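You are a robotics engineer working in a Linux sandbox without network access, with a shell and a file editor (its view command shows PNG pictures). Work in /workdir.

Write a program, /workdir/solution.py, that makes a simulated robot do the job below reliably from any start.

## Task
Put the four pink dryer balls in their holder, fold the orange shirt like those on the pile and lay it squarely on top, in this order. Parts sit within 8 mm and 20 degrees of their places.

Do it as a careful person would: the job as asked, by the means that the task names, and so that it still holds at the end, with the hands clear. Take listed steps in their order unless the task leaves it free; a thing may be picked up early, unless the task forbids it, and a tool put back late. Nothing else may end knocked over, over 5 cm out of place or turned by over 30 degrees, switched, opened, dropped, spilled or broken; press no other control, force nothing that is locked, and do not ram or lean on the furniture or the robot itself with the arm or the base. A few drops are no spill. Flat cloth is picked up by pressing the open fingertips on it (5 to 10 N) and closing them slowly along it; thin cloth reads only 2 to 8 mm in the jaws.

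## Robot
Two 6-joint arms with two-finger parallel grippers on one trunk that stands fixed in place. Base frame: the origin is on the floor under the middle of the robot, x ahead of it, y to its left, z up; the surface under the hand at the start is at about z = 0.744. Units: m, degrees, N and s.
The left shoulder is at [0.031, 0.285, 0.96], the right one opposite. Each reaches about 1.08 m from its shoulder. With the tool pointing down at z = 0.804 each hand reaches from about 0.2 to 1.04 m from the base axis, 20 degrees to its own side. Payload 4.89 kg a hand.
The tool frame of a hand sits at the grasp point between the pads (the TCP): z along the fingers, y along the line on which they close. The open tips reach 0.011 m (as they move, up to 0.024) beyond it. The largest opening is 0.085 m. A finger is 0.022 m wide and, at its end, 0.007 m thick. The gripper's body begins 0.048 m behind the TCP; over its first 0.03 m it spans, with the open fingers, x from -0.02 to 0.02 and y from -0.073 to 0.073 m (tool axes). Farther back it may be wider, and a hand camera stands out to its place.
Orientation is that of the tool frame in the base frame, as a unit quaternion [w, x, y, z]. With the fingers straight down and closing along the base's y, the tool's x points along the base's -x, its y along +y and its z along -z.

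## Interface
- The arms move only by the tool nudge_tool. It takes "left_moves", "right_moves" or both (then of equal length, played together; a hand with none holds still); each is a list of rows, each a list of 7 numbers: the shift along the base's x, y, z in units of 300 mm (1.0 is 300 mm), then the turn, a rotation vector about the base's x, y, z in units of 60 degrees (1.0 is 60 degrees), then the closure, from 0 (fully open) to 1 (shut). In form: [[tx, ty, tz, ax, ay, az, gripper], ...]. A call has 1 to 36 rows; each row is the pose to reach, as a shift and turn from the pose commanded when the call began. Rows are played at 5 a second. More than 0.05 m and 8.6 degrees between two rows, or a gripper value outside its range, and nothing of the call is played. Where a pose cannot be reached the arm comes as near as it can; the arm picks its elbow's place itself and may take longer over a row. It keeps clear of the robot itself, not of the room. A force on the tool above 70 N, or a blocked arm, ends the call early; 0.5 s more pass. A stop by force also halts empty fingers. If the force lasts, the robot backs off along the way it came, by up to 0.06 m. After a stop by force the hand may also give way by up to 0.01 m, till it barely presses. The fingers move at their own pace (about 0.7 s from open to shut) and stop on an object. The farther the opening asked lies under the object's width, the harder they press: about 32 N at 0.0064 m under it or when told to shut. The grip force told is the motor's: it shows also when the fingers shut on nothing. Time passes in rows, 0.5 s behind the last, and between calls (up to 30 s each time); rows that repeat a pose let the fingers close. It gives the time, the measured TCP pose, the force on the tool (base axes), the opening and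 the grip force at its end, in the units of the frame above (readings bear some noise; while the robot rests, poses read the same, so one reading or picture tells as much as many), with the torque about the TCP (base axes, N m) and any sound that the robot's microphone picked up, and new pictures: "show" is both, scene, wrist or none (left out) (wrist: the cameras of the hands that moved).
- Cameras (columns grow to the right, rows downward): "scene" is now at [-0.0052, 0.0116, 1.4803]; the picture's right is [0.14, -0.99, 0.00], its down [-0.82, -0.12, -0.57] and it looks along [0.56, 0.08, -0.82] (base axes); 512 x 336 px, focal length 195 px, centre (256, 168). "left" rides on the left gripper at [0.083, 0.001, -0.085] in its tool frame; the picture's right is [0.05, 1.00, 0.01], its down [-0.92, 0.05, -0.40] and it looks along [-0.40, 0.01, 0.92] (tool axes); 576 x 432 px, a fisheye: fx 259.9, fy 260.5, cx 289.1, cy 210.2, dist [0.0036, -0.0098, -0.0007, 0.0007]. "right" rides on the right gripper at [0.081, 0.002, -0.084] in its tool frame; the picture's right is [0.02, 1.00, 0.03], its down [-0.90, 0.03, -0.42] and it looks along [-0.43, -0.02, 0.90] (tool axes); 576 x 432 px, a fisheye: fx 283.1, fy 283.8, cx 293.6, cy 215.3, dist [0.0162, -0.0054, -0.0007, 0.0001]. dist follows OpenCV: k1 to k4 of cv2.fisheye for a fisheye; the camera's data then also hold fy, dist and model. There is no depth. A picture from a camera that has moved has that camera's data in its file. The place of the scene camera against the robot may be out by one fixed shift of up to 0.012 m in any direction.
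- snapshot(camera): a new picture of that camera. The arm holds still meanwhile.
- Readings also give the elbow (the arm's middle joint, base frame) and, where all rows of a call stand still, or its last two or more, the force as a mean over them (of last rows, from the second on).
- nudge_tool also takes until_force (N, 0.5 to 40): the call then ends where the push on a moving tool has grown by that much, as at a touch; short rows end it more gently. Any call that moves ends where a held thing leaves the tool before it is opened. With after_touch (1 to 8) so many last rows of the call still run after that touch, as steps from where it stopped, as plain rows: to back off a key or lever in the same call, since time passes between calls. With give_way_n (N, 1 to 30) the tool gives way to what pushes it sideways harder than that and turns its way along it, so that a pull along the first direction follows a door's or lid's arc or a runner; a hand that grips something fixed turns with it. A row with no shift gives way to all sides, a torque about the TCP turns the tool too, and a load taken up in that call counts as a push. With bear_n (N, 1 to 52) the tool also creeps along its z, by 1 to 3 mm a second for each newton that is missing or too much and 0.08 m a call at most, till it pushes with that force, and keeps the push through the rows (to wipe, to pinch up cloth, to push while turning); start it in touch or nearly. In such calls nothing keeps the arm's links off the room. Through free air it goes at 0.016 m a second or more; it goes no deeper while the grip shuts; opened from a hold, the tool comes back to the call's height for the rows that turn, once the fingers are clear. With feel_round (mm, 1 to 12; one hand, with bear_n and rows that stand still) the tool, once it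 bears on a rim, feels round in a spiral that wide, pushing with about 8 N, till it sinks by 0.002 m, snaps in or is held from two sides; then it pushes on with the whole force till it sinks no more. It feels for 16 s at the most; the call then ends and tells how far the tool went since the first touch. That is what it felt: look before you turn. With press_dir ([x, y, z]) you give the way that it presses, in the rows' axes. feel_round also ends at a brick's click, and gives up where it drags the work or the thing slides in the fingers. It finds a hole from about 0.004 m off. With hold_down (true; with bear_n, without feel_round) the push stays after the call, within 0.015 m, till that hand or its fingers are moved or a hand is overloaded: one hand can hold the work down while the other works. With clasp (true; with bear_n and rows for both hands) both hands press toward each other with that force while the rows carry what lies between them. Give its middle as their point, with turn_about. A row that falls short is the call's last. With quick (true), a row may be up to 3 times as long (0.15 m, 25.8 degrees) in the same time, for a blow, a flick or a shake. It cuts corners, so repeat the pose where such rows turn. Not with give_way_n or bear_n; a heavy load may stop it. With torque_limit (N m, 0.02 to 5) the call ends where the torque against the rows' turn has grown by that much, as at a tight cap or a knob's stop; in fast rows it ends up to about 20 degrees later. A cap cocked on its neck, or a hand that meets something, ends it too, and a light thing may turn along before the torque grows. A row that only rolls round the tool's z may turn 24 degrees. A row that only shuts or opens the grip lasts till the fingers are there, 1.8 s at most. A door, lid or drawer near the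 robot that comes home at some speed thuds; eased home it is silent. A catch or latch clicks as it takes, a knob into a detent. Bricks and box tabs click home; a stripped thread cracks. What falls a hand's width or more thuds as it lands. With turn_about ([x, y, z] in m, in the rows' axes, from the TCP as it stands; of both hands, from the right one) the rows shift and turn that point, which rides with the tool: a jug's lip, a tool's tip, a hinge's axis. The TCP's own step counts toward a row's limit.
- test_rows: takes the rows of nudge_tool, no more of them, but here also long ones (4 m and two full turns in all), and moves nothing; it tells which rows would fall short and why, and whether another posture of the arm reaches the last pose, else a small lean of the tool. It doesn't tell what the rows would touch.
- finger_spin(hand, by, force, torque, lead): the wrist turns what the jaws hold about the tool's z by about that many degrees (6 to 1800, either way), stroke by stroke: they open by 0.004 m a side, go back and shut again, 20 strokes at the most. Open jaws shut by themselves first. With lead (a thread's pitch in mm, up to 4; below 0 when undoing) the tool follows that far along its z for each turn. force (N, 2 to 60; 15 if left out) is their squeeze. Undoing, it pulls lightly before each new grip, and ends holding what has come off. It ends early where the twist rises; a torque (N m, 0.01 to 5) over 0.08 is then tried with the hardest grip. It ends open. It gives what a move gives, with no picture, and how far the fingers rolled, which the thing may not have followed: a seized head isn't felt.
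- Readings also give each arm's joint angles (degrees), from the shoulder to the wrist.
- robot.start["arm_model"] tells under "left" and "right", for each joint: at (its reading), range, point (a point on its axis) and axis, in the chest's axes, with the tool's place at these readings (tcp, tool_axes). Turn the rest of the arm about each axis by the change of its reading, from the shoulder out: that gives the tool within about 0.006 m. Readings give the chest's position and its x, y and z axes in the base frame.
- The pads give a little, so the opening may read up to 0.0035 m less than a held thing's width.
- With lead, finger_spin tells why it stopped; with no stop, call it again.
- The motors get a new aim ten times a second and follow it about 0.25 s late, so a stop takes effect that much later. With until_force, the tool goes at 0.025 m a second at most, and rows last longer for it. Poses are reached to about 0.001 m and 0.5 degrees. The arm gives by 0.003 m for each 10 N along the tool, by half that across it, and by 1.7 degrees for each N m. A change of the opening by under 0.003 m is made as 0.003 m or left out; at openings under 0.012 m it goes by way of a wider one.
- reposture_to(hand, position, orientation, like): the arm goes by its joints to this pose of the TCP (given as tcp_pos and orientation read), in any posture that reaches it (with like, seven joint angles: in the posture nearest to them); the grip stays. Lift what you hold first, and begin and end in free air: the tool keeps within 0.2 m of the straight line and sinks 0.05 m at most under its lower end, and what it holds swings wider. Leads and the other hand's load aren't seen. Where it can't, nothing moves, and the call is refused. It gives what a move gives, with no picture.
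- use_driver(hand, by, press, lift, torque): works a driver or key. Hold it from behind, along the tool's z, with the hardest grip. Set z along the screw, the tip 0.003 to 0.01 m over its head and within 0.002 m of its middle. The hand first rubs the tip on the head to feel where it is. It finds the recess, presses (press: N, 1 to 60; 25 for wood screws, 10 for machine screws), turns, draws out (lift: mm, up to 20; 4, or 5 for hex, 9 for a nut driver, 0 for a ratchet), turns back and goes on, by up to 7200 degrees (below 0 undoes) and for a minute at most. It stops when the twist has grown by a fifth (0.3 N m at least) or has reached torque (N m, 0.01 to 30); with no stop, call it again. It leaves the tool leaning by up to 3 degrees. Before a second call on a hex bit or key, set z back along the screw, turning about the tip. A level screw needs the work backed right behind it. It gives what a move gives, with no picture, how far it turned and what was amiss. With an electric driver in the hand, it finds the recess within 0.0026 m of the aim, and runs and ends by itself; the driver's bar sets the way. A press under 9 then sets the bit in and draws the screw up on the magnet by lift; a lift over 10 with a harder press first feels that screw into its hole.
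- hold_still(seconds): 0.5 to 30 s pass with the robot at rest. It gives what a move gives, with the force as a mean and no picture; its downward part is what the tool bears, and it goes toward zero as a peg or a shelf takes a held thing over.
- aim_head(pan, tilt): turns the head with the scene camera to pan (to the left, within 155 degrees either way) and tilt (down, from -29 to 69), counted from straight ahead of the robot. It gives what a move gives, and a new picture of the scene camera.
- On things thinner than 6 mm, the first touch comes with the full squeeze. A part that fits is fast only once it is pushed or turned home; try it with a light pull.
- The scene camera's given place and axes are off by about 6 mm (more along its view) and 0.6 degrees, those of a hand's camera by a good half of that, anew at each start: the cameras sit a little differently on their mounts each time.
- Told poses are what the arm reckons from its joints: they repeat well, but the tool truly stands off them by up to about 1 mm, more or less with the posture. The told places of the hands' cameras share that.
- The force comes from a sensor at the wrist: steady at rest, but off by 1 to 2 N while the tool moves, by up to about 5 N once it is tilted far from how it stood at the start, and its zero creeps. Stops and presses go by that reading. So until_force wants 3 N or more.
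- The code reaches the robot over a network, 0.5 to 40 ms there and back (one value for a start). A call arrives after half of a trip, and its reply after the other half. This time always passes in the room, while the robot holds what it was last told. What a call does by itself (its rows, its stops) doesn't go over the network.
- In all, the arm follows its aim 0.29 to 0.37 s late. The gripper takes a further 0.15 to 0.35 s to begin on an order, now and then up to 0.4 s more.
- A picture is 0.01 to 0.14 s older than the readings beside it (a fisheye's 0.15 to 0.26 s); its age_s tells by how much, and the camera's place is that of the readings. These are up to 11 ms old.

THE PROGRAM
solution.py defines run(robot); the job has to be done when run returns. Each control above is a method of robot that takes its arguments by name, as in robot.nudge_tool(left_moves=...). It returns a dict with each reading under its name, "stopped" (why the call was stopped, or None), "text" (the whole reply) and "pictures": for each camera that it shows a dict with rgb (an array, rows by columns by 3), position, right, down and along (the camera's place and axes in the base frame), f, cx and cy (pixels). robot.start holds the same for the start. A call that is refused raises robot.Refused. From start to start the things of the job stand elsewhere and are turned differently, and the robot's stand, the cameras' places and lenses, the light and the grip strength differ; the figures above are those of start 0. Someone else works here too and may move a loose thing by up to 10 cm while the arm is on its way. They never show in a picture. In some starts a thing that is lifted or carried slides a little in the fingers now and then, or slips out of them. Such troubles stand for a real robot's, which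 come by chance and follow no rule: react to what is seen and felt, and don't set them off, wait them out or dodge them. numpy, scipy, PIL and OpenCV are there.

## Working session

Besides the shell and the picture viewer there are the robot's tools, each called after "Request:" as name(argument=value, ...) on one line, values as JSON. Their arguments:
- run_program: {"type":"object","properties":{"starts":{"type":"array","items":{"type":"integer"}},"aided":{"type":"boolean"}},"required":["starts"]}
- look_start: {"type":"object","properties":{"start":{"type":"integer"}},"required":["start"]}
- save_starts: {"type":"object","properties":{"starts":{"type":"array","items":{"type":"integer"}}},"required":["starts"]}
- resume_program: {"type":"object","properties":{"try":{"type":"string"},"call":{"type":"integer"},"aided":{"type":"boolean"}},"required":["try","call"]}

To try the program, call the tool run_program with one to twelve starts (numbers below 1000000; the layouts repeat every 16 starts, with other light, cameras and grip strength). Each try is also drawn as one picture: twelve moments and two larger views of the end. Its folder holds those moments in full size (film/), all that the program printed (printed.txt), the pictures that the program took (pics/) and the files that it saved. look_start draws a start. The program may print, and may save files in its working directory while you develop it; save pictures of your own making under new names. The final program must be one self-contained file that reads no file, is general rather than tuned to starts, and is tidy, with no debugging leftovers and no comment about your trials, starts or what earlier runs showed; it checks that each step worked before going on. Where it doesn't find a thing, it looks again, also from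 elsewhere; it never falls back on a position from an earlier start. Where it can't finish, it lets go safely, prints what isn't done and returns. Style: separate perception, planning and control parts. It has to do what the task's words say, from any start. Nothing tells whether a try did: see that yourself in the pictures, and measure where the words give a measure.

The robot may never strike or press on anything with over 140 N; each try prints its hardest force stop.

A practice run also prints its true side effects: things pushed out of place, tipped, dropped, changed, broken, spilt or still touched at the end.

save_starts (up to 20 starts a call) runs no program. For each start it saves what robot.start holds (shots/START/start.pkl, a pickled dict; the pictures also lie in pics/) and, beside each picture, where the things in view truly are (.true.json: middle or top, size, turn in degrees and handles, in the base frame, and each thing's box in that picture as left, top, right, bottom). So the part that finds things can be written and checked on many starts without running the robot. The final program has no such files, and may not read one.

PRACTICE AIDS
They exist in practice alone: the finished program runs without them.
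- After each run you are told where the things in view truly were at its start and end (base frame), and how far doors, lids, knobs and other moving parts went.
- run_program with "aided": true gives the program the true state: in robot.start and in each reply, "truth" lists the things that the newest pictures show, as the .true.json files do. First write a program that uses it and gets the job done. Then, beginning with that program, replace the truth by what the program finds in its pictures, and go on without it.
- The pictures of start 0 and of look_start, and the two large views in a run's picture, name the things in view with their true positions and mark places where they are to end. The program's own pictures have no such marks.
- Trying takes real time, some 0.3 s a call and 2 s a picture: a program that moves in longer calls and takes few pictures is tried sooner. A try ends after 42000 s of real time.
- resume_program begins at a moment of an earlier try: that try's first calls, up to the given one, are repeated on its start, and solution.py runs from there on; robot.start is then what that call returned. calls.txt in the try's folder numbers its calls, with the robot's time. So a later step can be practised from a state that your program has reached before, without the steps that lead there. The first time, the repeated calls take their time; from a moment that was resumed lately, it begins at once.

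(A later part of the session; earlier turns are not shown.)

```bash
cd /workdir/dev; cat src/45_shirt.py; cat src/50_run.py
```

```text
class ClothHandling:
    """Pinching, carrying, releasing and looking at the shirt on the table."""

    def __init__(self, rig, scene):
        self.rig, self.scene = rig, scene
        self.yaws = {}

    def move(self, *legs):
        if not self.rig.move(*legs):
            raise Setback("an arm was held up")

    def travel(self, poses, *then):
        """Take some hands to poses while an idle one waits on its own side."""
        idle = {hand: self.aside(hand) for hand in HANDS if not self.holds(hand)}
        if not self.rig.travel({**idle, **poses}, self.scene.clear_z, *then):
            raise Setback("an arm was held up")

    def aside(self, hand):
        return Pose(np.array([0.42, 0.58 * SIDE[hand], self.scene.z + 0.3]), tool_axes(0), FULL_GAP)

    def holds(self, hand):
        return self.rig.aim[hand].gap == 0 and self.rig.gap(hand) > 0.0012

    def check_hold(self, *hands):
        if not all(self.holds(hand) for hand in hands):
            raise Setback("the shirt is not in the fingers")

    def view(self, centre, height, slant=0.22):
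        """Look down on a place with the nearer hand."""
        hand = nearer_hand(centre)
        yaw = self.scene.table.yaw / 2 if height > 0.38 else None
        self.travel({hand: viewpoint(hand, at(centre, self.scene.z), height, yaw, slant, 9)._replace(gap=FULL_GAP)},
                    pause(2))
        return self.rig.look(hand)

    def outline(self, view, centre, level):
        shape = Silhouette(view, self.scene.table, centre, self.scene.z + level)
        if shape.area < 0.002:
            raise Setback("the shirt is not where it was expected")
        self.scene.heap = shape.places.mean(0)
        return shape

    def silhouette(self, centre, height=0.46, level=0.004):
        return self.outline(self.view(centre, height), centre, level)

    def packet(self, near, level=0.0):
        """The folded shirt's silhouette and rectangle, where it lies about as the box `near`."""
        shape = self.outline(self.view(near.centre, level + 0.29, 0.05), near.centre, level + 0.014)
        return shape, shape.rectangle(near.yaw)

    def look_at_pile(self):
        scene = self.scene
        for height in (0.33, 0.45, 0.3, 0.36, 0.27):
            pile = find_top_shirt(self.view(scene.pile.centre, height, 0.05), scene.table, scene.pile.centre)
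            if pile is not None:
                shift, scene.pile = distance(pile.centre, scene.pile.centre), pile
                if shift < 0.03:
                    return pile
        raise Stuck("the top shirt of the pile is not to be seen")

    def pinch(self, spots, gap=0.04):
        """Press the open fingertips on the cloth at (place, yaw) and shut them along it."""
        z = self.scene.z
        rots = {hand: level_jaws(hand, at(place, z), nearest_yaw(hand, place, yaw), gap).rot
                for hand, (place, yaw) in spots.items()}

        def poses(hands, height, opening):
            return {hand: tips_pose(at(spots[hand][0], z + height), rots[hand], opening) for hand in hands}

        self.yaws.update({hand: yaw_of(rot[:, 1]) - 90 for hand, rot in rots.items()})
        self.travel(poses(spots, 0.04, gap), Leg(poses(spots, 0.0005, gap), 0.07), pause(1),
                    Leg(poses(spots, 0.001, 0.0), rows=3))
        empty = [hand for hand in spots if not self.holds(hand)]
        if empty:
            self.move(Leg(poses(empty, 0.025, 0.0), SLOW), Leg({hand: Pose(gap=gap + 0.02) for hand in empty}),
                      Leg(poses(empty, -0.0005, gap + 0.02), 0.05), pause(1), Leg(poses(empty, 0.0, 0.0), rows=6))
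        self.check_hold(*spots)

    def scoop(self, grips, frame, rots, gaps, depth):
        """Work one fingertip of each hand under an edge, up to its grip, while the jaws close in steps."""
        def poses(short, height, gap):
            return {hand: lower_tip_pose(grip.tip(frame, self.scene.z + height, short), rots[hand], gap)
                    for hand, grip in grips.items()}

        shorts = np.linspace(depth + 0.008, 0, len(gaps))
        self.travel(poses(shorts[0], 0.04, gaps[0]), Leg(poses(shorts[0], 0.0, gaps[0]), 0.07))
        for short, gap in zip(shorts[1:], gaps[1:]):
            self.move(Leg({hand: Pose(gap=gap) for hand in grips}), Leg(poses(short, 0.0, gap), 0.05))
        self.move(Leg({hand: Pose(gap=0.0) for hand in grips}))
        self.check_hold(*grips)

    def held(self, hand, place, height, swing=0.0):
        """The pose that brings what a hand pinches over a place, turned by `swing`."""
        return leaned(hand, at(place, self.scene.z + height), tool_axes(self.yaws[hand] + swing))

    def release(self, hands, gap=0.04, rows=1):
        aim = self.rig.aim
        opened = {hand: Pose(aim[hand].pos + (tip_reach(0) - tip_reach(gap)) * aim[hand].rot[:, 2], gap=gap)
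                  for hand in hands}
        self.move(Leg(opened, rows=rows), pause(1),
                  Leg({hand: Pose(aim[hand].pos - 0.04 * aim[hand].rot[:, 2] + 0.02 * UP) for hand in hands}))

    def put_down(self):
        """Let go of whatever the hands hold, low over a free part of the table."""
        rig, scene = self.rig, self.scene
        for hand in sorted(HANDS, key=self.holds):
            here = rig.aim[hand].pos
            if self.holds(hand) and not self.holds(OTHER[hand]) and here[2] > scene.z + 0.08:
                spot = scene.free_spot([hand], here[:2])
                low = Pose(at(spot, scene.z + 0.08), tool_axes(outward_yaw(hand, spot)))
                rig.travel({hand: low, OTHER[hand]: self.aside(OTHER[hand])}, min(here[2], scene.z + 0.5))
            rig.move(Leg({hand: Pose(gap=max(rig.aim[hand].gap, 0.03))}), pause(1),
                     Leg({hand: Pose(at(rig.aim[hand].pos, max(rig.aim[hand].pos[2], scene.z + 0.2)))}, SLOW))


class Unfolding(ClothHandling):
    """Turns the shirt, however it lies, into one that lies flat on its front with its sleeves spread."""

    CUFF_TO_CUFF = 0.76

    def run(self):
        """Returns the axes of the flat shirt."""
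        scene = self.scene
        goal = plan_fold_frame(scene.table, scene.room)
        shape = self._find_shirt()
        hem = find_hem(shape, goal.yaw)
        if hem is None:
            self._take_by_cuffs(shape)
            shape, hem = self._lay_by_cuffs()
        self._lay_by_hem(shape, hem, goal)
        shape = self.silhouette(goal.to_base([0, -0.04]))
        frame = find_body(shape, goal.yaw)
        if frame is None:
            raise Setback("the shirt does not lie flat")
        return self._spread_sleeves(shape, frame)

    def _find_shirt(self):
        scene = self.scene
        for lookout in range(len(scene.LOOKOUTS) + 2):
            shape = Silhouette(self.view(scene.heap, 0.42), scene.table, scene.heap, scene.z + 0.004)
            if shape.area > 0.012:
                shift, scene.heap = distance(scene.heap, shape.places.mean(0)), shape.places.mean(0)
                if shift < 0.08:
                    return shape
            else:
                sightings = (find_heap(view, Grid((0.65, 0.0), 1.0, 0.004), scene.z) for view in scene.overview(lookout))
                scene.heap = next((place for place in sightings if place is not None), scene.heap)
        raise Stuck("the orange shirt is not to be seen on the table")

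    def _grab_heap(self, hand):
        """Take hold of the top of the crumpled shirt, after a last look from close by."""
        scene = self.scene
        for _ in range(4):
            spot = scene.heap
            low = level_jaws(hand, at(spot, scene.ground(spot, 0.04) + 0.028), outward_yaw(hand, spot), 0.05)
            self.travel({hand: Pose(low.pos - 0.13 * low.rot[:, 2], low.rot, FULL_GAP)}, pause(2))
            self.outline(self.rig.look(hand), spot, 0.03)
            if distance(spot, scene.heap) < 0.035:
                break
        self.yaws[hand] = outward_yaw(hand, spot)
        self.move(Leg({hand: low._replace(pos=low.pos + 0.06 * UP)}), Leg({hand: low}, SLOW), Leg({hand: Pose(gap=0.0)}))

    def _take_by_cuffs(self, shape):
        """Get one cuff into each hand: the lowest point of a hanging shirt is a cuff."""
        scene = self.scene
        trail = plan_trail(scene.table, scene.room, "left")
        self.rig.face(at(trail.start, scene.z + 0.2))
        heaped = shape.area < 0.06
        if heaped:
            self._grab_heap("left")
        if not self.holds("left"):
            self.pinch({"left": shape.far_end(scene.heap - [0, 0.15])}, 0.06)
        for height in (0.6 if heaped else 0.8, 0.8, 0.8):
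            length = self._hang(trail, height)
            if length > 0.6:
                return self._take_lowest_point(trail, self.CUFF_TO_CUFF, "right")
            self._take_lowest_point(trail, length, "left")
        raise Setback("no cuff came to hang lowest")

    def _hang(self, trail, height):
        """Lift the shirt over the start of the trail and return how far it hangs down."""
        rig, holder = self.rig, trail.holder
        self.yaws[holder] = outward_yaw(holder, trail.start)
        self.move(Leg({holder: self.held(holder, (rig.aim[holder].pos[:2] + trail.start) / 2, 0.38),
                       OTHER[holder]: self.aside(OTHER[holder])}, BRISK),
                  Leg({holder: self.held(holder, trail.start, height - 0.08)}, BRISK),
                  Leg({holder: self.held(holder, trail.start, height)}), pause(2))
        self.check_hold(holder)
        return hanging_length(rig.look("scene"), at(trail.start, self.scene.z + height))

    def _take_lowest_point(self, trail, length, taker):
        """Trail the hanging shirt's tip out on the table and pinch it with `taker`."""
        scene, holder = self.scene, trail.holder
        if taker == holder:
            low = self.held(holder, trail.end, 0.07)
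        else:
            low = self.held(holder, 0.85 * trail.end + 0.15 * trail.start, length - 0.24)
        self.move(Leg({holder: self.held(holder, trail.start, max(length, 0.2) + 0.02)}, BRISK),
                  Leg({holder: low}, 0.35, eased=True))
        self.check_hold(holder)
        if taker == holder:
            self.release([holder], 0.07)
        spot = 0.8 * trail.start + 0.2 * trail.end
        watch = viewpoint(taker, at(spot if taker == holder else trail.start, scene.z), 0.27, scene.table.yaw)
        self.move(Leg({taker: watch._replace(gap=FULL_GAP)}, BRISK), pause(1))
        shape = self.outline(self.rig.look(taker), spot, 0.006)
        self.pinch({taker: shape.far_end(trail.end + 0.6 * unit(trail.end - trail.start))}, 0.06)

    def _pair(self, frame):
        """A function that gives both hands' poses for what they hold, at (u, v) and its mirror."""
        swing = wrap(frame.yaw + 90 - yaw_of(self.rig.tips("left") - self.rig.tips("right")))
        return lambda u, v, height: {hand: self.held(hand, frame.to_base([SIDE[hand] * u, v]), height, swing)
                                     for hand in HANDS}

    def _lay_by_cuffs(self):
        """Stretch the shirt between its cuffs and draw it onto the table, so that its hem lies free."""
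        rig, scene = self.rig, self.scene
        frame = plan_cuff_frame(scene.table, scene.room)
        both = self._pair(frame)
        raised = {hand: Pose(at(pose.pos, max(pose.pos[2], scene.z + 0.2))) for hand, pose in rig.aim.items()}
        self.move(Leg(raised, 0.3), Leg(both(0.31, 0.2, 0.31), 0.3))
        rig.move(Leg(both(0.39, 0.2, 0.31), 0.025), until_force=3)
        self.check_hold(*HANDS)
        half = distance(rig.tips("left"), rig.tips("right")) / 2 - 0.008
        self.move(Leg(both(half, 0.3, 0.26)), pause(2), Leg(both(half, 0.07, 0.04)), Leg(both(half, 0, 0.012), 0.15))
        self.release(HANDS)
        shape = self.silhouette(frame.to_base([0, 0.1]), 0.4)
        hem = find_hem(shape, frame.yaw)
        if hem is None:
            raise Setback("the hem does not lie free")
        return shape, hem

    def _lay_by_hem(self, shape, hem, goal):
        """Hang the shirt from the corners of its hem and draw it out on the table, collar first."""
        corners = {hand: find_hem_corner(shape, hem, SIDE[hand], 0.012) for hand in HANDS}
        self.pinch({hand: (corners[hand], hem.yaw) for hand in HANDS}, 0.03)
        half = distance(*corners.values()) / 2 - 0.005
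        here, there = self._pair(Frame(hem.origin, hem.yaw)), self._pair(goal)
        self.move(Leg(here(half, 0.17, 0.1)), Leg(here(half, 0.14, 0.42), 0.3), Leg(there(half, -0.1, 0.52)),
                  Leg(there(half, -0.33, 0.49)), pause(2))
        self.check_hold(*HANDS)
        self.move(*[Leg(there(half, v, height)) for v, height in ((-0.33, 0.44), (-0.28, 0.375), (-0.14, 0.32), (0.12, 0.045))],
                  Leg(there(half, 0.175, 0.012), 0.15), Leg(there(half, 0.185, 0.002), SLOW))
        self.release(HANDS, 0.03, 3)

    def _spread_sleeves(self, shape, frame):
        for _ in range(3):
            hands = [hand for hand in HANDS if not sleeve_spread(shape, frame, SIDE[hand])]
            if not hands:
                break
            cuffs = {hand: find_cuff(shape, frame, SIDE[hand]) for hand in hands}
            if any(distance(frame.to_local(place), (0, 0.1)) < 0.285 for place, _ in cuffs.values()):
                break
            self.pinch(cuffs)
            paths = {hand: spreading_path(frame, SIDE[hand], cuffs[hand][0], self.scene.table) for hand in hands}
            self.move(*[Leg({hand: self.held(hand, *step) for hand, step in zip(hands, steps)}, 0.18)
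                        for steps in zip(*paths.values())])
            self.release(hands, 0.04, 3)
            shape = self.silhouette(frame.to_base([0, -0.02]))
            frame = find_body(shape, frame.yaw)
            if frame is None:
                raise Setback("the shirt no longer lies flat")
        if min(np.abs(list(shape.span(frame, -0.11, 0.04).values()))) < 0.28:
            raise Setback("the sleeves do not lie spread")
        return shape, frame


class Folding(ClothHandling):
    """Folds the flat shirt: both sides with their sleeves onto its back, then the collar to the hem."""

    SLEEVE_PINCH = 0.04
    SHOULDER_DEPTH = 0.02
    BULGE = 0.008
    HEM_TUCK = 0.055

    def run(self, shape, frame):
        """Returns the rectangle of the folded shirt, its yaw toward its collar."""
        half = self.scene.pile.size.mean() / 2 - self.BULGE
        ends = [find_sleeve_end(shape, frame, SIDE[hand]) for hand in HANDS]
        top, bottom = frame.scale * NECK_POINT[1], frame.scale * HEM_CORNER[1]
        frame = Frame(frame.origin, frame.yaw)
        for end in ends:
            self._fold_side(frame, end, half)
        shape = self.silhouette(frame.origin, 0.36, 0.01)
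        for _ in range(2):
            wide = [hand for hand, u in shape.span(frame, 0.15, 0.25).items() if abs(u) > half + 0.014]
            if not wide:
                break
            for hand in wide:
                self._fold_hem_corner(frame, shape.span(frame, bottom - 0.035, bottom - 0.015)[hand], bottom - 0.025)
            shape = self.silhouette(frame.origin, 0.36, 0.01)
        self._fold_in_half(shape, frame, top, bottom)
        return self.packet(Box(frame.to_base([0, bottom - half]), None, frame.yaw))

    def _fold_side(self, frame, sleeve_end, half):
        """Take the end of a sleeve to its mirror image, so that the side follows, and then toward the hem."""
        path = side_fold_path(frame, sleeve_end, half, self.SLEEVE_PINCH)
        hand = nearer_hand(sleeve_end, *(step[0] for step in path))
        self.pinch({hand: (sleeve_end, frame.yaw)}, self.SLEEVE_PINCH)
        self.move(*[Leg({hand: self.held(hand, *step)}, 0.2) for step in path[:5]], pause(1),
                  *[Leg({hand: self.held(hand, *step)}, 0.2) for step in path[5:]])
        self.check_hold(hand)
        self.release([hand], 0.035)

    def _fold_hem_corner(self, frame, edge, v):
        """Turn in a corner of the hem that has not followed its side."""
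        side = np.sign(edge)
        corner = frame.to_base([edge - side * 0.01, v])
        hand = nearer_hand(corner)
        self.pinch({hand: (corner, frame.yaw)}, 0.03)
        self.move(*[Leg({hand: self.held(hand, frame.to_base([side * u, v]), height)}, SLOW)
                    for u, height in ((0.09, 0.02), (self.HEM_TUCK + 0.015, 0.024), (self.HEM_TUCK, 0.01))])
        self.release([hand], 0.02)

    def _fold_in_half(self, shape, frame, top, bottom):
        """Take both shoulders from the sides and turn them over onto the hem."""
        scene, aim = self.scene, self.rig.aim
        start, end = top + 0.04, bottom - 0.038
        edges = shape.span(frame, start - 0.01, start + 0.01)
        plans = {hand: plan_half_fold(hand, frame, edges[hand] - SIDE[hand] * self.SHOULDER_DEPTH, start, end,
                                      scene.z, scene.ground) for hand in HANDS}
        self.scoop({hand: plans[hand].grip for hand in HANDS}, frame, {hand: plans[hand].rot for hand in HANDS},
                   (0.045, 0.028, 0.014), self.SHOULDER_DEPTH)
        self.move(*[Leg(dict(zip(HANDS, poses)), 0.2) for poses in zip(*(plans[hand].path for hand in HANDS))])
        self.move(Leg({hand: Pose(gap=0.025) for hand in HANDS}),
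                  Leg({hand: Pose(aim[hand].pos - 0.05 * aim[hand].rot[:, 2]) for hand in HANDS}, SLOW))


class Stacking(ClothHandling):
    """Lays the folded shirt on the pile. It hangs from its open end on the way, which keeps it folded."""

    SIDE_DEPTH, COLLAR_DEPTH, COLLAR_YIELD = 0.03, 0.04, 0.016
    BEARABLE_STRAIN = 0.008

    def run(self, shape, packet):
        scene = self.scene
        pile, level = self.look_at_pile(), scene.z + PILE_HEIGHT
        grips = self._side_grips(shape, packet)
        carry = plan_carry(grips, packet, scene.z, pile, level, scene.ground)
        if carry.strain < self.BEARABLE_STRAIN:
            self._carry(carry, grips, self.SIDE_DEPTH, packet, pile, level)
        else:
            hand = nearer_hand(pile.centre)
            packet = self._hand_over(grips, packet, hand)
            grips = {hand: collar_grip(hand, packet, self.COLLAR_DEPTH, pile)}
            target = pile._replace(centre=pile.centre + self.COLLAR_YIELD * heading(pile.yaw))
            self._carry(plan_carry(grips, packet, scene.z, target, level, scene.ground),
                        grips, self.COLLAR_DEPTH, packet, target, level)
        return self._square_up(pile, level)

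    def _side_grips(self, shape, packet):
        frame, v = Frame(packet.centre, packet.yaw), packet.size[0] / 2 - 0.038
        edges = shape.span(frame, v - 0.01, v + 0.01)
        return {hand: side_grip(hand, (edges[hand] - SIDE[hand] * self.SIDE_DEPTH, v), frame,
                                self.scene.z, self.scene.ground) for hand in HANDS}

    def _hand_over(self, grips, packet, hand):
        """Lay the packet where the one hand that reaches the pile can take it."""
        scene = self.scene
        for box in islice(stopovers(scene.table, scene.room, scene.ground, packet, scene.pile, hand), 12):
            carry = plan_carry(grips, packet, scene.z, box, scene.z, scene.ground)
            if carry.strain < self.BEARABLE_STRAIN:
                self._carry(carry, grips, self.SIDE_DEPTH, packet, box, scene.z)
                return self.packet(box)[1]
        raise Stuck("the arms find no way to the pile")

    def _carry(self, carry, grips, depth, packet, target, level):
        scene = self.scene
        frame = Frame(packet.centre, packet.yaw)
        rots = {hand: grip_pose(hand, grip, frame, scene.z, 0.024, scene.ground, 48).rot for hand, grip in grips.items()}
        self.scoop(grips, frame, rots, (0.08, 0.06, 0.042, 0.024), depth)
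        self.move(*[Leg(poses, SLOW) for poses in carry.rising])
        self.check_hold(*grips)
        self.move(*[Leg(poses) for poses in carry.crossing], pause(1))
        self.check_hold(*grips)
        self.move(*[Leg(poses, 0.08) for poses in carry.laying])

        def opened(short, rise):
            rots = {hand: pose.rot for hand, pose in carry.laying[-1].items()}
            return {hand: lower_tip_pose(grip.tip(Frame(target.centre, target.yaw), level + rise, short), rots[hand], 0.036)
                    for hand, grip in grips.items()}

        self.move(Leg(opened(0.014, 0.007), 0.03), pause(1), Leg(opened(depth + 0.02, 0.016), 0.06),
                  Leg(opened(depth + 0.025, 0.08), 0.15))

    def _square_up(self, pile, level):
        """Pat the shirt's edges with the open fingers till it lies true on the pile."""
        hand = nearer_hand(pile.centre)
        shape, packet = self.packet(pile, PILE_HEIGHT)
        for _ in range(4):
            push = plan_squaring(packet, pile)
            if push is None:
                break
            start, end, yaw = push
            rot = level_jaws(hand, at(start, level), nearest_yaw(hand, start, yaw), FULL_GAP).rot
            poses = [{hand: tips_pose(at(place, level + height), rot, FULL_GAP)}
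                     for place, height in ((start, 0.07), (start, 0.002), (end, 0.002), (start, 0.004), (start, 0.07))]
            self.travel(poses[0], Leg(poses[1], SLOW), Leg(poses[2], 0.04), pause(1), Leg(poses[3], SLOW), Leg(poses[4]))
            shape, packet = self.packet(pile, PILE_HEIGHT)
        return shape, packet


def fold_and_stack(rig, scene):
    unfolding, folding, stacking = (step(rig, scene) for step in (Unfolding, Folding, Stacking))
    stacking.look_at_pile()
    for _ in range(8):
        try:
            return stacking.run(*folding.run(*unfolding.run()))
        except Setback as setback:
            print(f"Beginning again with the shirt: {setback}.")
            unfolding.put_down()
    raise Stuck("it went wrong too often")


def run(robot):
    rig = Rig(robot)
    scene = Scene(rig)
    undone = ["the balls are not all in their holder", "the shirt is not folded on the pile"]
    try:
        scene.survey()
        BallStowing(rig, scene).run()
        del undone[0]
        fold_and_stack(rig, scene)
        print("Done: the balls are in their holder and the folded shirt lies on the pile.")
    except (Stuck, robot.Refused) as reason:
        ClothHandling(rig, scene).put_down()
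        print(f"Not done: {' and '.join(undone)} ({reason}).")
```

```bash
cd /workdir/dev; cat src/30_control.py src/40_job.py
```

```text
# ======================================================================================
# Control
# ======================================================================================

ROW_TIME = 0.2
ROW_SHIFT, ROW_TURN = 0.049, 8.4
BRISK, STEADY, SLOW = 0.42, 0.23, 0.1

# A leg takes hands to poses: at a top speed, in at least so many rows, eased or evenly.
Leg = namedtuple("Leg", "poses speed rows eased", defaults=(STEADY, 1, False))


def pause(rows=1):
    return Leg({}, rows=rows)


def rows_apart(a, b):
    """How many of the longest plain rows lie between two poses."""
    return max(distance(a.pos, b.pos) / ROW_SHIFT, np.linalg.norm(turn_between(a.rot, b.rot)) / ROW_TURN)


class Rig:
    """Both arms: moves given as poses in the base frame, readings and pictures."""

    def __init__(self, robot):
        self.robot = robot
        self.reading = robot.start
        self.aim = {hand: self.measured(hand) for hand in HANDS}

    def measured(self, hand):
        w, x, y, z = self.reading[hand + "_orientation"]
        return Pose(np.array(self.reading[hand + "_tcp_pos"], float),
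                    Rotation.from_quat([x, y, z, w]).as_matrix(), min(self.gap(hand), FULL_GAP))

    def gap(self, hand):
        return float(self.reading[hand + "_finger_gap"])

    def tips(self, hand):
        return self.aim[hand].pos + tip_reach(self.aim[hand].gap) * self.aim[hand].rot[:, 2]

    def look(self, camera):
        return View(self.robot.snapshot(camera=camera)["pictures"][camera])

    def face(self, point):
        """Turn the head to a point and return what it sees."""
        offset = point - [0.0, 0.0, 1.49]
        tilt = np.clip(-yaw_of((np.hypot(offset[0], offset[1]), offset[2])), -28, 68)
        self.reading = self.robot.aim_head(pan=yaw_of(offset), tilt=float(tilt))
        return View(self.reading["pictures"]["scene"])

    def move(self, *legs, **options):
        """Play legs in turn, passing over a few rows that fall short. Returns whether they ran through."""
        rows, skips = self._rows(legs), 0
        while rows:
            missed = self._play(rows[:36], options)
            if self.reading["stopped"] or (missed and skips == 4):
                return False
            if missed:
                rest, skips = missed + rows[36:], skips + 1
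                rows = self._rows([Leg(row, BRISK) for row in rest[min(skips, len(rest) - 1):]])
            else:
                rows = rows[36:]
        return True

    def _rows(self, legs):
        hands = [hand for hand in HANDS if any(hand in leg.poses for leg in legs)] or ["left"]
        rows = [{hand: self.aim[hand] for hand in hands}]
        for leg in legs:
            paths = {hand: self._path(hand, rows[-1][hand], leg.poses.get(hand, Pose())) for hand in hands}
            length = max(length for _, length in paths.values()) * (np.pi / 2 if leg.eased else 1)
            count = max(leg.rows, int(np.ceil(length / (leg.speed * ROW_TIME))))
            shares = np.arange(1, count + 1) / count
            if leg.eased:
                shares = (1 - np.cos(np.pi * shares)) / 2
            rows += [{hand: paths[hand][0](share) for hand in hands} for share in shares]
        return rows[1:]

    @staticmethod
    def _path(hand, start, goal):
        """A straight path as a function of its share, and its length with turns counted in."""
        goal = Pose(*(old if new is None else new for old, new in zip(start, goal)))
        axis = np.cross(start.rot[:, 2], goal.rot[:, 2])
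        swing = yaw_of((start.rot[:, 2] @ goal.rot[:, 2], np.linalg.norm(axis)))
        twist = yaw_of((turn(axis, swing) @ start.rot).T @ goal.rot[:, 0])

        def pose(share):
            return Pose(start.pos + share * (goal.pos - start.pos),
                        turn(axis, swing * share) @ start.rot @ turn(UP, twist * share),
                        start.gap + share * (goal.gap - start.gap))

        if abs(twist) > 20:
            rolls = [posture(hand, *pose(share)[:2]).roll for share in np.linspace(0, 1, 9)]
            if np.abs(np.diff(rolls)).max() > 200:
                twist -= 360 * np.sign(twist)
        return pose, max(distance(start.pos, goal.pos), np.hypot(swing, twist) * ROW_SHIFT / ROW_TURN)

    def _play(self, rows, options):
        """One call. Returns the rows that a shortfall left unplayed."""
        options = dict(options)
        for hand in rows[0]:
            start, track = self.aim[hand], [row[hand] for row in rows]
            options[hand + "_moves"] = [
                [*((pose.pos - start.pos) / 0.3).tolist(),
                 *(turn_between(start.rot, pose.rot) / 60).tolist(),
                 float(np.clip(1 - pose.gap / FULL_GAP, 0, 1))] for pose in track]
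            if any(rows_apart(a, b) > 1 for a, b in zip([start] + track, track)):
                options["quick"] = True
        self.reading = self.robot.nudge_tool(**options)
        short = re.search(r"out of reach[^\n]*?rows? (\d+)", self.reading["text"])
        for hand, goal in rows[-1].items():
            here = self.measured(hand)
            gap = rows[min(int(short[1]), len(rows)) - 1][hand].gap if short else goal.gap
            lost = self.reading["stopped"] or short or rows_apart(here, goal) > 0.4
            self.aim[hand] = Pose(here.pos, here.rot, gap) if lost else goal
        arrived = all(rows_apart(self.aim[hand], goal) < 0.4 and self.aim[hand].gap == goal.gap
                      for hand, goal in rows[-1].items())
        return rows[int(short[1]) - 1:] if short and not arrived else []

    def travel(self, poses, clear_z, *then):
        """Take hands to poses, crossing the table no lower than `clear_z`."""
        rise, cross = {}, {}
        for hand, pose in poses.items():
            here = self.aim[hand].pos
            if distance(here[:2], pose.pos[:2]) > 0.03:
                if here[2] < clear_z - 0.005:
                    rise[hand] = Pose(at(here, clear_z))
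                if pose.pos[2] < clear_z - 0.005:
                    cross[hand] = pose._replace(pos=at(pose.pos, clear_z))
        legs = [Leg(rise, BRISK)] if rise else []
        legs.append(Leg({**poses, **cross}, BRISK))
        legs += [Leg(poses)] if cross else []
        return self.move(*legs, *then)

    def touch_down(self, hand, depth):
        """Lower a hand till it touches. Returns the fingertips' height, or None."""
        if self.move(Leg({hand: Pose(self.aim[hand].pos - depth * UP)}, 0.02), until_force=3.5):
            return None
        return self.measured(hand).pos[2] - tip_reach(self.gap(hand))


# ======================================================================================
# The job
# ======================================================================================

class Scene:
    """What is known of the table and the things on it, and the looks that keep it fresh."""

    LOOKOUTS = ((0.55, 0.33), (0.68, 0.22), (0.4, 0.55), (0.38, 0.25))

    def __init__(self, rig):
        self.rig = rig
        self.z = NOMINAL_TABLE_Z
        self.table = self.holder = self.pile = self.heap = None
        self.balls = []
        self.bearing = 0.0

    @property
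    def clear_z(self):
        return self.z + 0.15

    def overview(self, lookout):
        x, y = self.LOOKOUTS[lookout % len(self.LOOKOUTS)]
        swing = turn(UP, np.clip(self.bearing, -25, 25))
        poses = {hand: Pose(swing @ [x, y * SIDE[hand], self.z + 0.38], swing @ tool_axes(0), FULL_GAP)
                 for hand in HANDS}
        self.rig.travel(poses, self.clear_z, pause(2))
        return [self.rig.look(camera) for camera in ("scene",) + HANDS]

    def survey(self):
        """Find everything, measuring the table's height by touch."""
        views = []
        for lookout in range(len(self.LOOKOUTS)):
            views += self.overview(lookout)
            if self._identify(views):
                break
            views.append(self.rig.face(at(0.7 * heading(self.bearing), self.z)))
        else:
            raise Stuck("the table, the holder, the pile or the shirt was not found")
        self._feel_height()
        self._identify(views)

    def _identify(self, views):
        grid = Grid((0.65, 0.0), 1.0, 0.004)

        def nearest_sighting(finder, place_of):
            seen = [(view, finder(view, grid, self.z)) for view in views]
            seen = [(distance(view.pos[:2], place_of(found)) / (view.pos[2] - self.z), found)
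                    for view, found in seen if found is not None]
            return min(seen, key=lambda sighting: sighting[0])[1] if seen else None

        holder = nearest_sighting(find_holder, lambda box: box.centre)
        pile = nearest_sighting(find_pile, lambda box: box.centre)
        heap = nearest_sighting(find_heap, lambda place: place)
        places = [box.centre for box in (holder, pile) if box] + ([] if heap is None else [heap])
        if places:
            self.bearing = yaw_of(np.mean(places, axis=0))
        if len(places) < 3:
            return False
        table = find_table(views, self.z, np.array(places))
        if table is None:
            return False
        self.holder, self.pile, self.heap, self.table = holder, pile, heap, table
        self.list_balls(views)
        return True

    def list_balls(self, views):
        """Merge the balls of several views, trusting the steepest sighting of each."""
        grid = Grid((0.65, 0.0), 1.0, 0.004)
        seen = [(distance(view.pos[:2], ball) / (view.pos[2] - self.z), ball)
                for view in views for ball in find_balls(view, grid, self.z)]
        self.balls = []
        for slant, ball in sorted(seen, key=lambda sighting: sighting[0]):
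            if (slant < 1.6 and self.table.margin(ball) > -0.02
                    and all(distance(ball, known) > 0.042 for known in self.balls)):
                self.balls.append(ball)

    def room(self, places, but=None):
        """Free distance round places, up to the holder, the pile and the balls."""
        free = np.minimum(box_distance(self.holder, places), box_distance(self.pile, places) - 0.01)
        for ball in self.balls:
            if but is None or distance(ball, but) > 0.03:
                free = np.minimum(free, np.linalg.norm(places[..., :2] - ball, axis=-1) - BALL_RADIUS)
        return free

    def ground(self, place, radius):
        """The height of the highest known thing within a radius of a place."""
        if box_distance(self.pile, place) < radius + 0.01:
            return self.z + PILE_HEIGHT
        return self.z + (2.4 * BALL_RADIUS if box_distance(self.holder, place) < radius else 0.0)

    def free_spot(self, hands, near):
        """An empty place on the table that the hands reach with their fingers down."""
        places = Grid(near, 0.6, 0.03).places().reshape(-1, 2)
        free = np.minimum(self.room(places), self.table.margin(places))
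        free = np.minimum(free, np.linalg.norm(places - self.heap, axis=1) - 0.13)
        merit = np.minimum(free, 0.12) - 0.1 * np.linalg.norm(places - near, axis=1)
        for place in places[np.argsort(-merit)]:
            if all(reaches(hand, at(place, self.z + rise), tool_axes(outward_yaw(hand, place)), 0.03)
                   for hand in hands for rise in (0.0, 0.16)):
                return place
        raise Stuck("no free place on the table is within reach")

    def _feel_height(self):
        spot = self.free_spot(["right"], (self.heap + self.pile.centre) / 2)
        above = Pose(at(spot, self.z + 0.045), tool_axes(outward_yaw("right", spot)), 0.0)
        self.rig.travel({"right": above}, self.clear_z, pause())
        height = self.rig.touch_down("right", 0.055)
        if height is None:
            raise Stuck("the table's top was not felt")
        self.z = self.table.z = height
        self.rig.move(Leg({"right": Pose(at(spot, self.clear_z))}))


class BallStowing:
    """Takes the loose balls to the holder's cells, one by one."""

    GRASP_HEIGHT = 0.036
    SEATED = 0.014

    def __init__(self, rig, scene):
        self.rig, self.scene = rig, scene

    def run(self):
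        scene = self.scene
        for attempt in range(16):
            loose = [ball for ball in scene.balls if not self._seated(ball)]
            if loose and self._stow(min(loose, key=lambda ball: distance(ball, scene.holder.centre))):
                continue
            if not loose and not self._empty_cells(self._holder_hand()):
                return
            views = scene.overview(attempt)
            grid = Grid(scene.holder.centre, 0.3, 0.003)
            sightings = (find_holder(view, grid, scene.z) for view in reversed(views))
            scene.holder = next((box for box in sightings if box), scene.holder)
            scene.list_balls(views)
            self._empty_cells(self._holder_hand())
        raise Stuck("not all four balls are in the holder")

    def _seated(self, ball):
        return min(distance(ball, cell) for cell in holder_cells(self.scene.holder)) < self.SEATED

    def _holder_hand(self):
        return min(HANDS, key=lambda hand: distance(ARM_BASE[hand][:2], self.scene.holder.centre))

    def _go(self, hand, pose):
        """Bring a hand to rest at a pose while the other one waits on its own side."""
        idle = OTHER[hand]
        aside = Pose(np.array([0.45, 0.5 * SIDE[idle], self.scene.z + 0.36]), tool_axes(0))
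        self.rig.travel({hand: pose, idle: aside}, self.scene.clear_z, pause(2))

    def _holds_ball(self, hand):
        return self.rig.aim[hand].gap < 0.03 < self.rig.gap(hand)

    def _refresh_balls(self, hand, view, centre, radius):
        """Replace what is known of the balls round a place by what a close view shows."""
        scene = self.scene
        seen = find_balls(view, Grid(centre, radius + 0.04, 0.0015), scene.z)
        if self._holds_ball(hand):
            toward_held = unit(self.rig.aim[hand].pos - view.pos)
            seen = [ball for ball in seen
                    if unit(at(ball, scene.z + BALL_RADIUS) - view.pos) @ toward_held < 0.955]
        seen = [ball for ball in seen if distance(ball, centre) < radius]
        scene.balls = seen + [ball for ball in scene.balls if distance(ball, centre) >= radius
                              and all(distance(ball, new) > 0.04 for new in seen)]
        return seen

    def _empty_cells(self, hand):
        """Look at the holder from above and return its empty cells."""
        scene = self.scene
        for height in (0.26, 0.26, 0.38, 0.26, 0.45, 0.26):
            self._go(hand, viewpoint(hand, at(scene.holder.centre, scene.z), height))
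            view = self.rig.look(hand)
            holder = find_holder(view, Grid(scene.holder.centre, 0.25, 0.001), scene.z)
            if holder is None:
                continue
            shift = distance(holder.centre, scene.holder.centre)
            scene.holder = holder
            if shift < 0.025 and height < 0.3:
                balls = self._refresh_balls(hand, view, holder.centre, 0.085)
                return [cell for cell in holder_cells(holder)
                        if all(distance(cell, ball) > self.SEATED for ball in balls)]
        raise Stuck("the ball holder is no longer to be seen")

    def _stow(self, ball):
        """Take one ball to the holder, or nearer to the hand that reaches the holder."""
        scene = self.scene
        hand = self._holder_hand()
        if self._grasp_pose(hand, ball) is not None:
            return self._pick(hand, ball) and self._put_in_holder(hand)
        hand = OTHER[hand]
        if not self._pick(hand, ball):
            return False
        spot = scene.free_spot(HANDS, ball)
        low = Pose(at(spot, scene.z + self.GRASP_HEIGHT + 0.012), tool_axes(outward_yaw(hand, spot)))
        self._go(hand, low)
        self.rig.touch_down(hand, 0.025)
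        self._let_go(hand)
        scene.balls.append(spot)
        return True

    def _grasp_pose(self, hand, ball):
        scene = self.scene
        lifted = 0.012 if box_distance(scene.holder, ball) < 0 else 0.0
        middle = at(ball, scene.z + BALL_RADIUS + lifted)
        rot = plan_ball_grasp(hand, middle, lambda spots: scene.room(spots, but=ball))
        if rot is None:
            return None
        return Pose(middle - (self.GRASP_HEIGHT - BALL_RADIUS) * rot[:, 2], rot, 0.078)

    def _pick(self, hand, ball):
        rig, scene = self.rig, self.scene
        back = 0.13
        for _ in range(7):
            grasp = self._grasp_pose(hand, ball)
            if grasp is None:
                return False
            self._go(hand, grasp._replace(pos=grasp.pos - back * grasp.rot[:, 2]))
            seen = self._refresh_balls(hand, rig.look(hand), ball, 0.13 if back > 0.1 else 0.035)
            seen = [found for found in seen if not self._seated(found)]
            if not seen:
                if back > 0.1:
                    return False
                back = 0.16
                continue
            found = min(seen, key=lambda place: distance(place, ball))
            shift, ball = found - ball, found
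            if back < 0.1 and np.linalg.norm(shift) < 0.01:
                break
            back = 0.055 if np.linalg.norm(shift) < 0.03 else 0.13
        else:
            return False
        goal = grasp.pos + at(shift, 0)
        arrived = rig.move(Leg({hand: Pose(goal - 0.04 * grasp.rot[:, 2])}, SLOW), Leg({hand: Pose(goal)}, SLOW))
        if arrived:
            rig.move(Leg({hand: Pose(gap=0.056)}), Leg({hand: Pose(gap=0.02)}))
        rig.move(Leg({hand: Pose(goal + 0.02 * UP)}, SLOW), Leg({hand: Pose(goal + 0.02 * UP - 0.11 * grasp.rot[:, 2])}))
        scene.balls = [known for known in scene.balls if distance(known, ball) > 0.02]
        return self._holds_ball(hand)

    def _put_in_holder(self, hand):
        rig, scene = self.rig, self.scene
        for _ in range(4):
            cells = self._empty_cells(hand)
            if not self._holds_ball(hand):
                return False
            if not cells:
                raise Stuck("the holder has no empty cell for the ball in hand")
            cell = max(cells, key=lambda place: distance(place, ARM_BASE[hand][:2]))
            rot = plan_ball_release(hand, at(cell, scene.z + 0.04), scene.holder)
            if rot is None:
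                raise Stuck("the holder is out of reach")
            beyond = tip_reach(rig.gap(hand)) - (self.GRASP_HEIGHT - BALL_RADIUS)
            tips_below = beyond * abs(rot[2, 2]) + FINGER_WIDTH / 2 * abs(rot[2, 0])
            rim = scene.z + HOLDER_HEIGHT * scene.holder.size.mean() / 0.123
            goal = at(cell, rim + tips_below + 0.002) - (self.GRASP_HEIGHT - BALL_RADIUS) * rot[:, 2]
            self._go(hand, Pose(goal + 0.05 * UP, rot))
            if not self._holds_ball(hand):
                return False
            if holder_in_place(rig.look(hand), scene.holder, scene.z):
                break
        else:
            raise Stuck("the holder does not stay in place")
        rig.move(Leg({hand: Pose(goal + 0.018 * UP)}, SLOW))
        rig.move(Leg({hand: Pose(goal)}, 0.025), until_force=5)
        self._let_go(hand)
        self._empty_cells(hand)
        return True

    def _let_go(self, hand):
        here = self.rig.aim[hand]
        self.rig.move(Leg({hand: Pose(gap=min(self.rig.gap(hand) + 0.01, FULL_GAP))}), pause(2),
                      Leg({hand: Pose(here.pos + 0.02 * UP - 0.03 * here.rot[:, 2])}, SLOW),
                      Leg({hand: Pose(here.pos + 0.05 * UP - 0.07 * here.rot[:, 2])}))
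```

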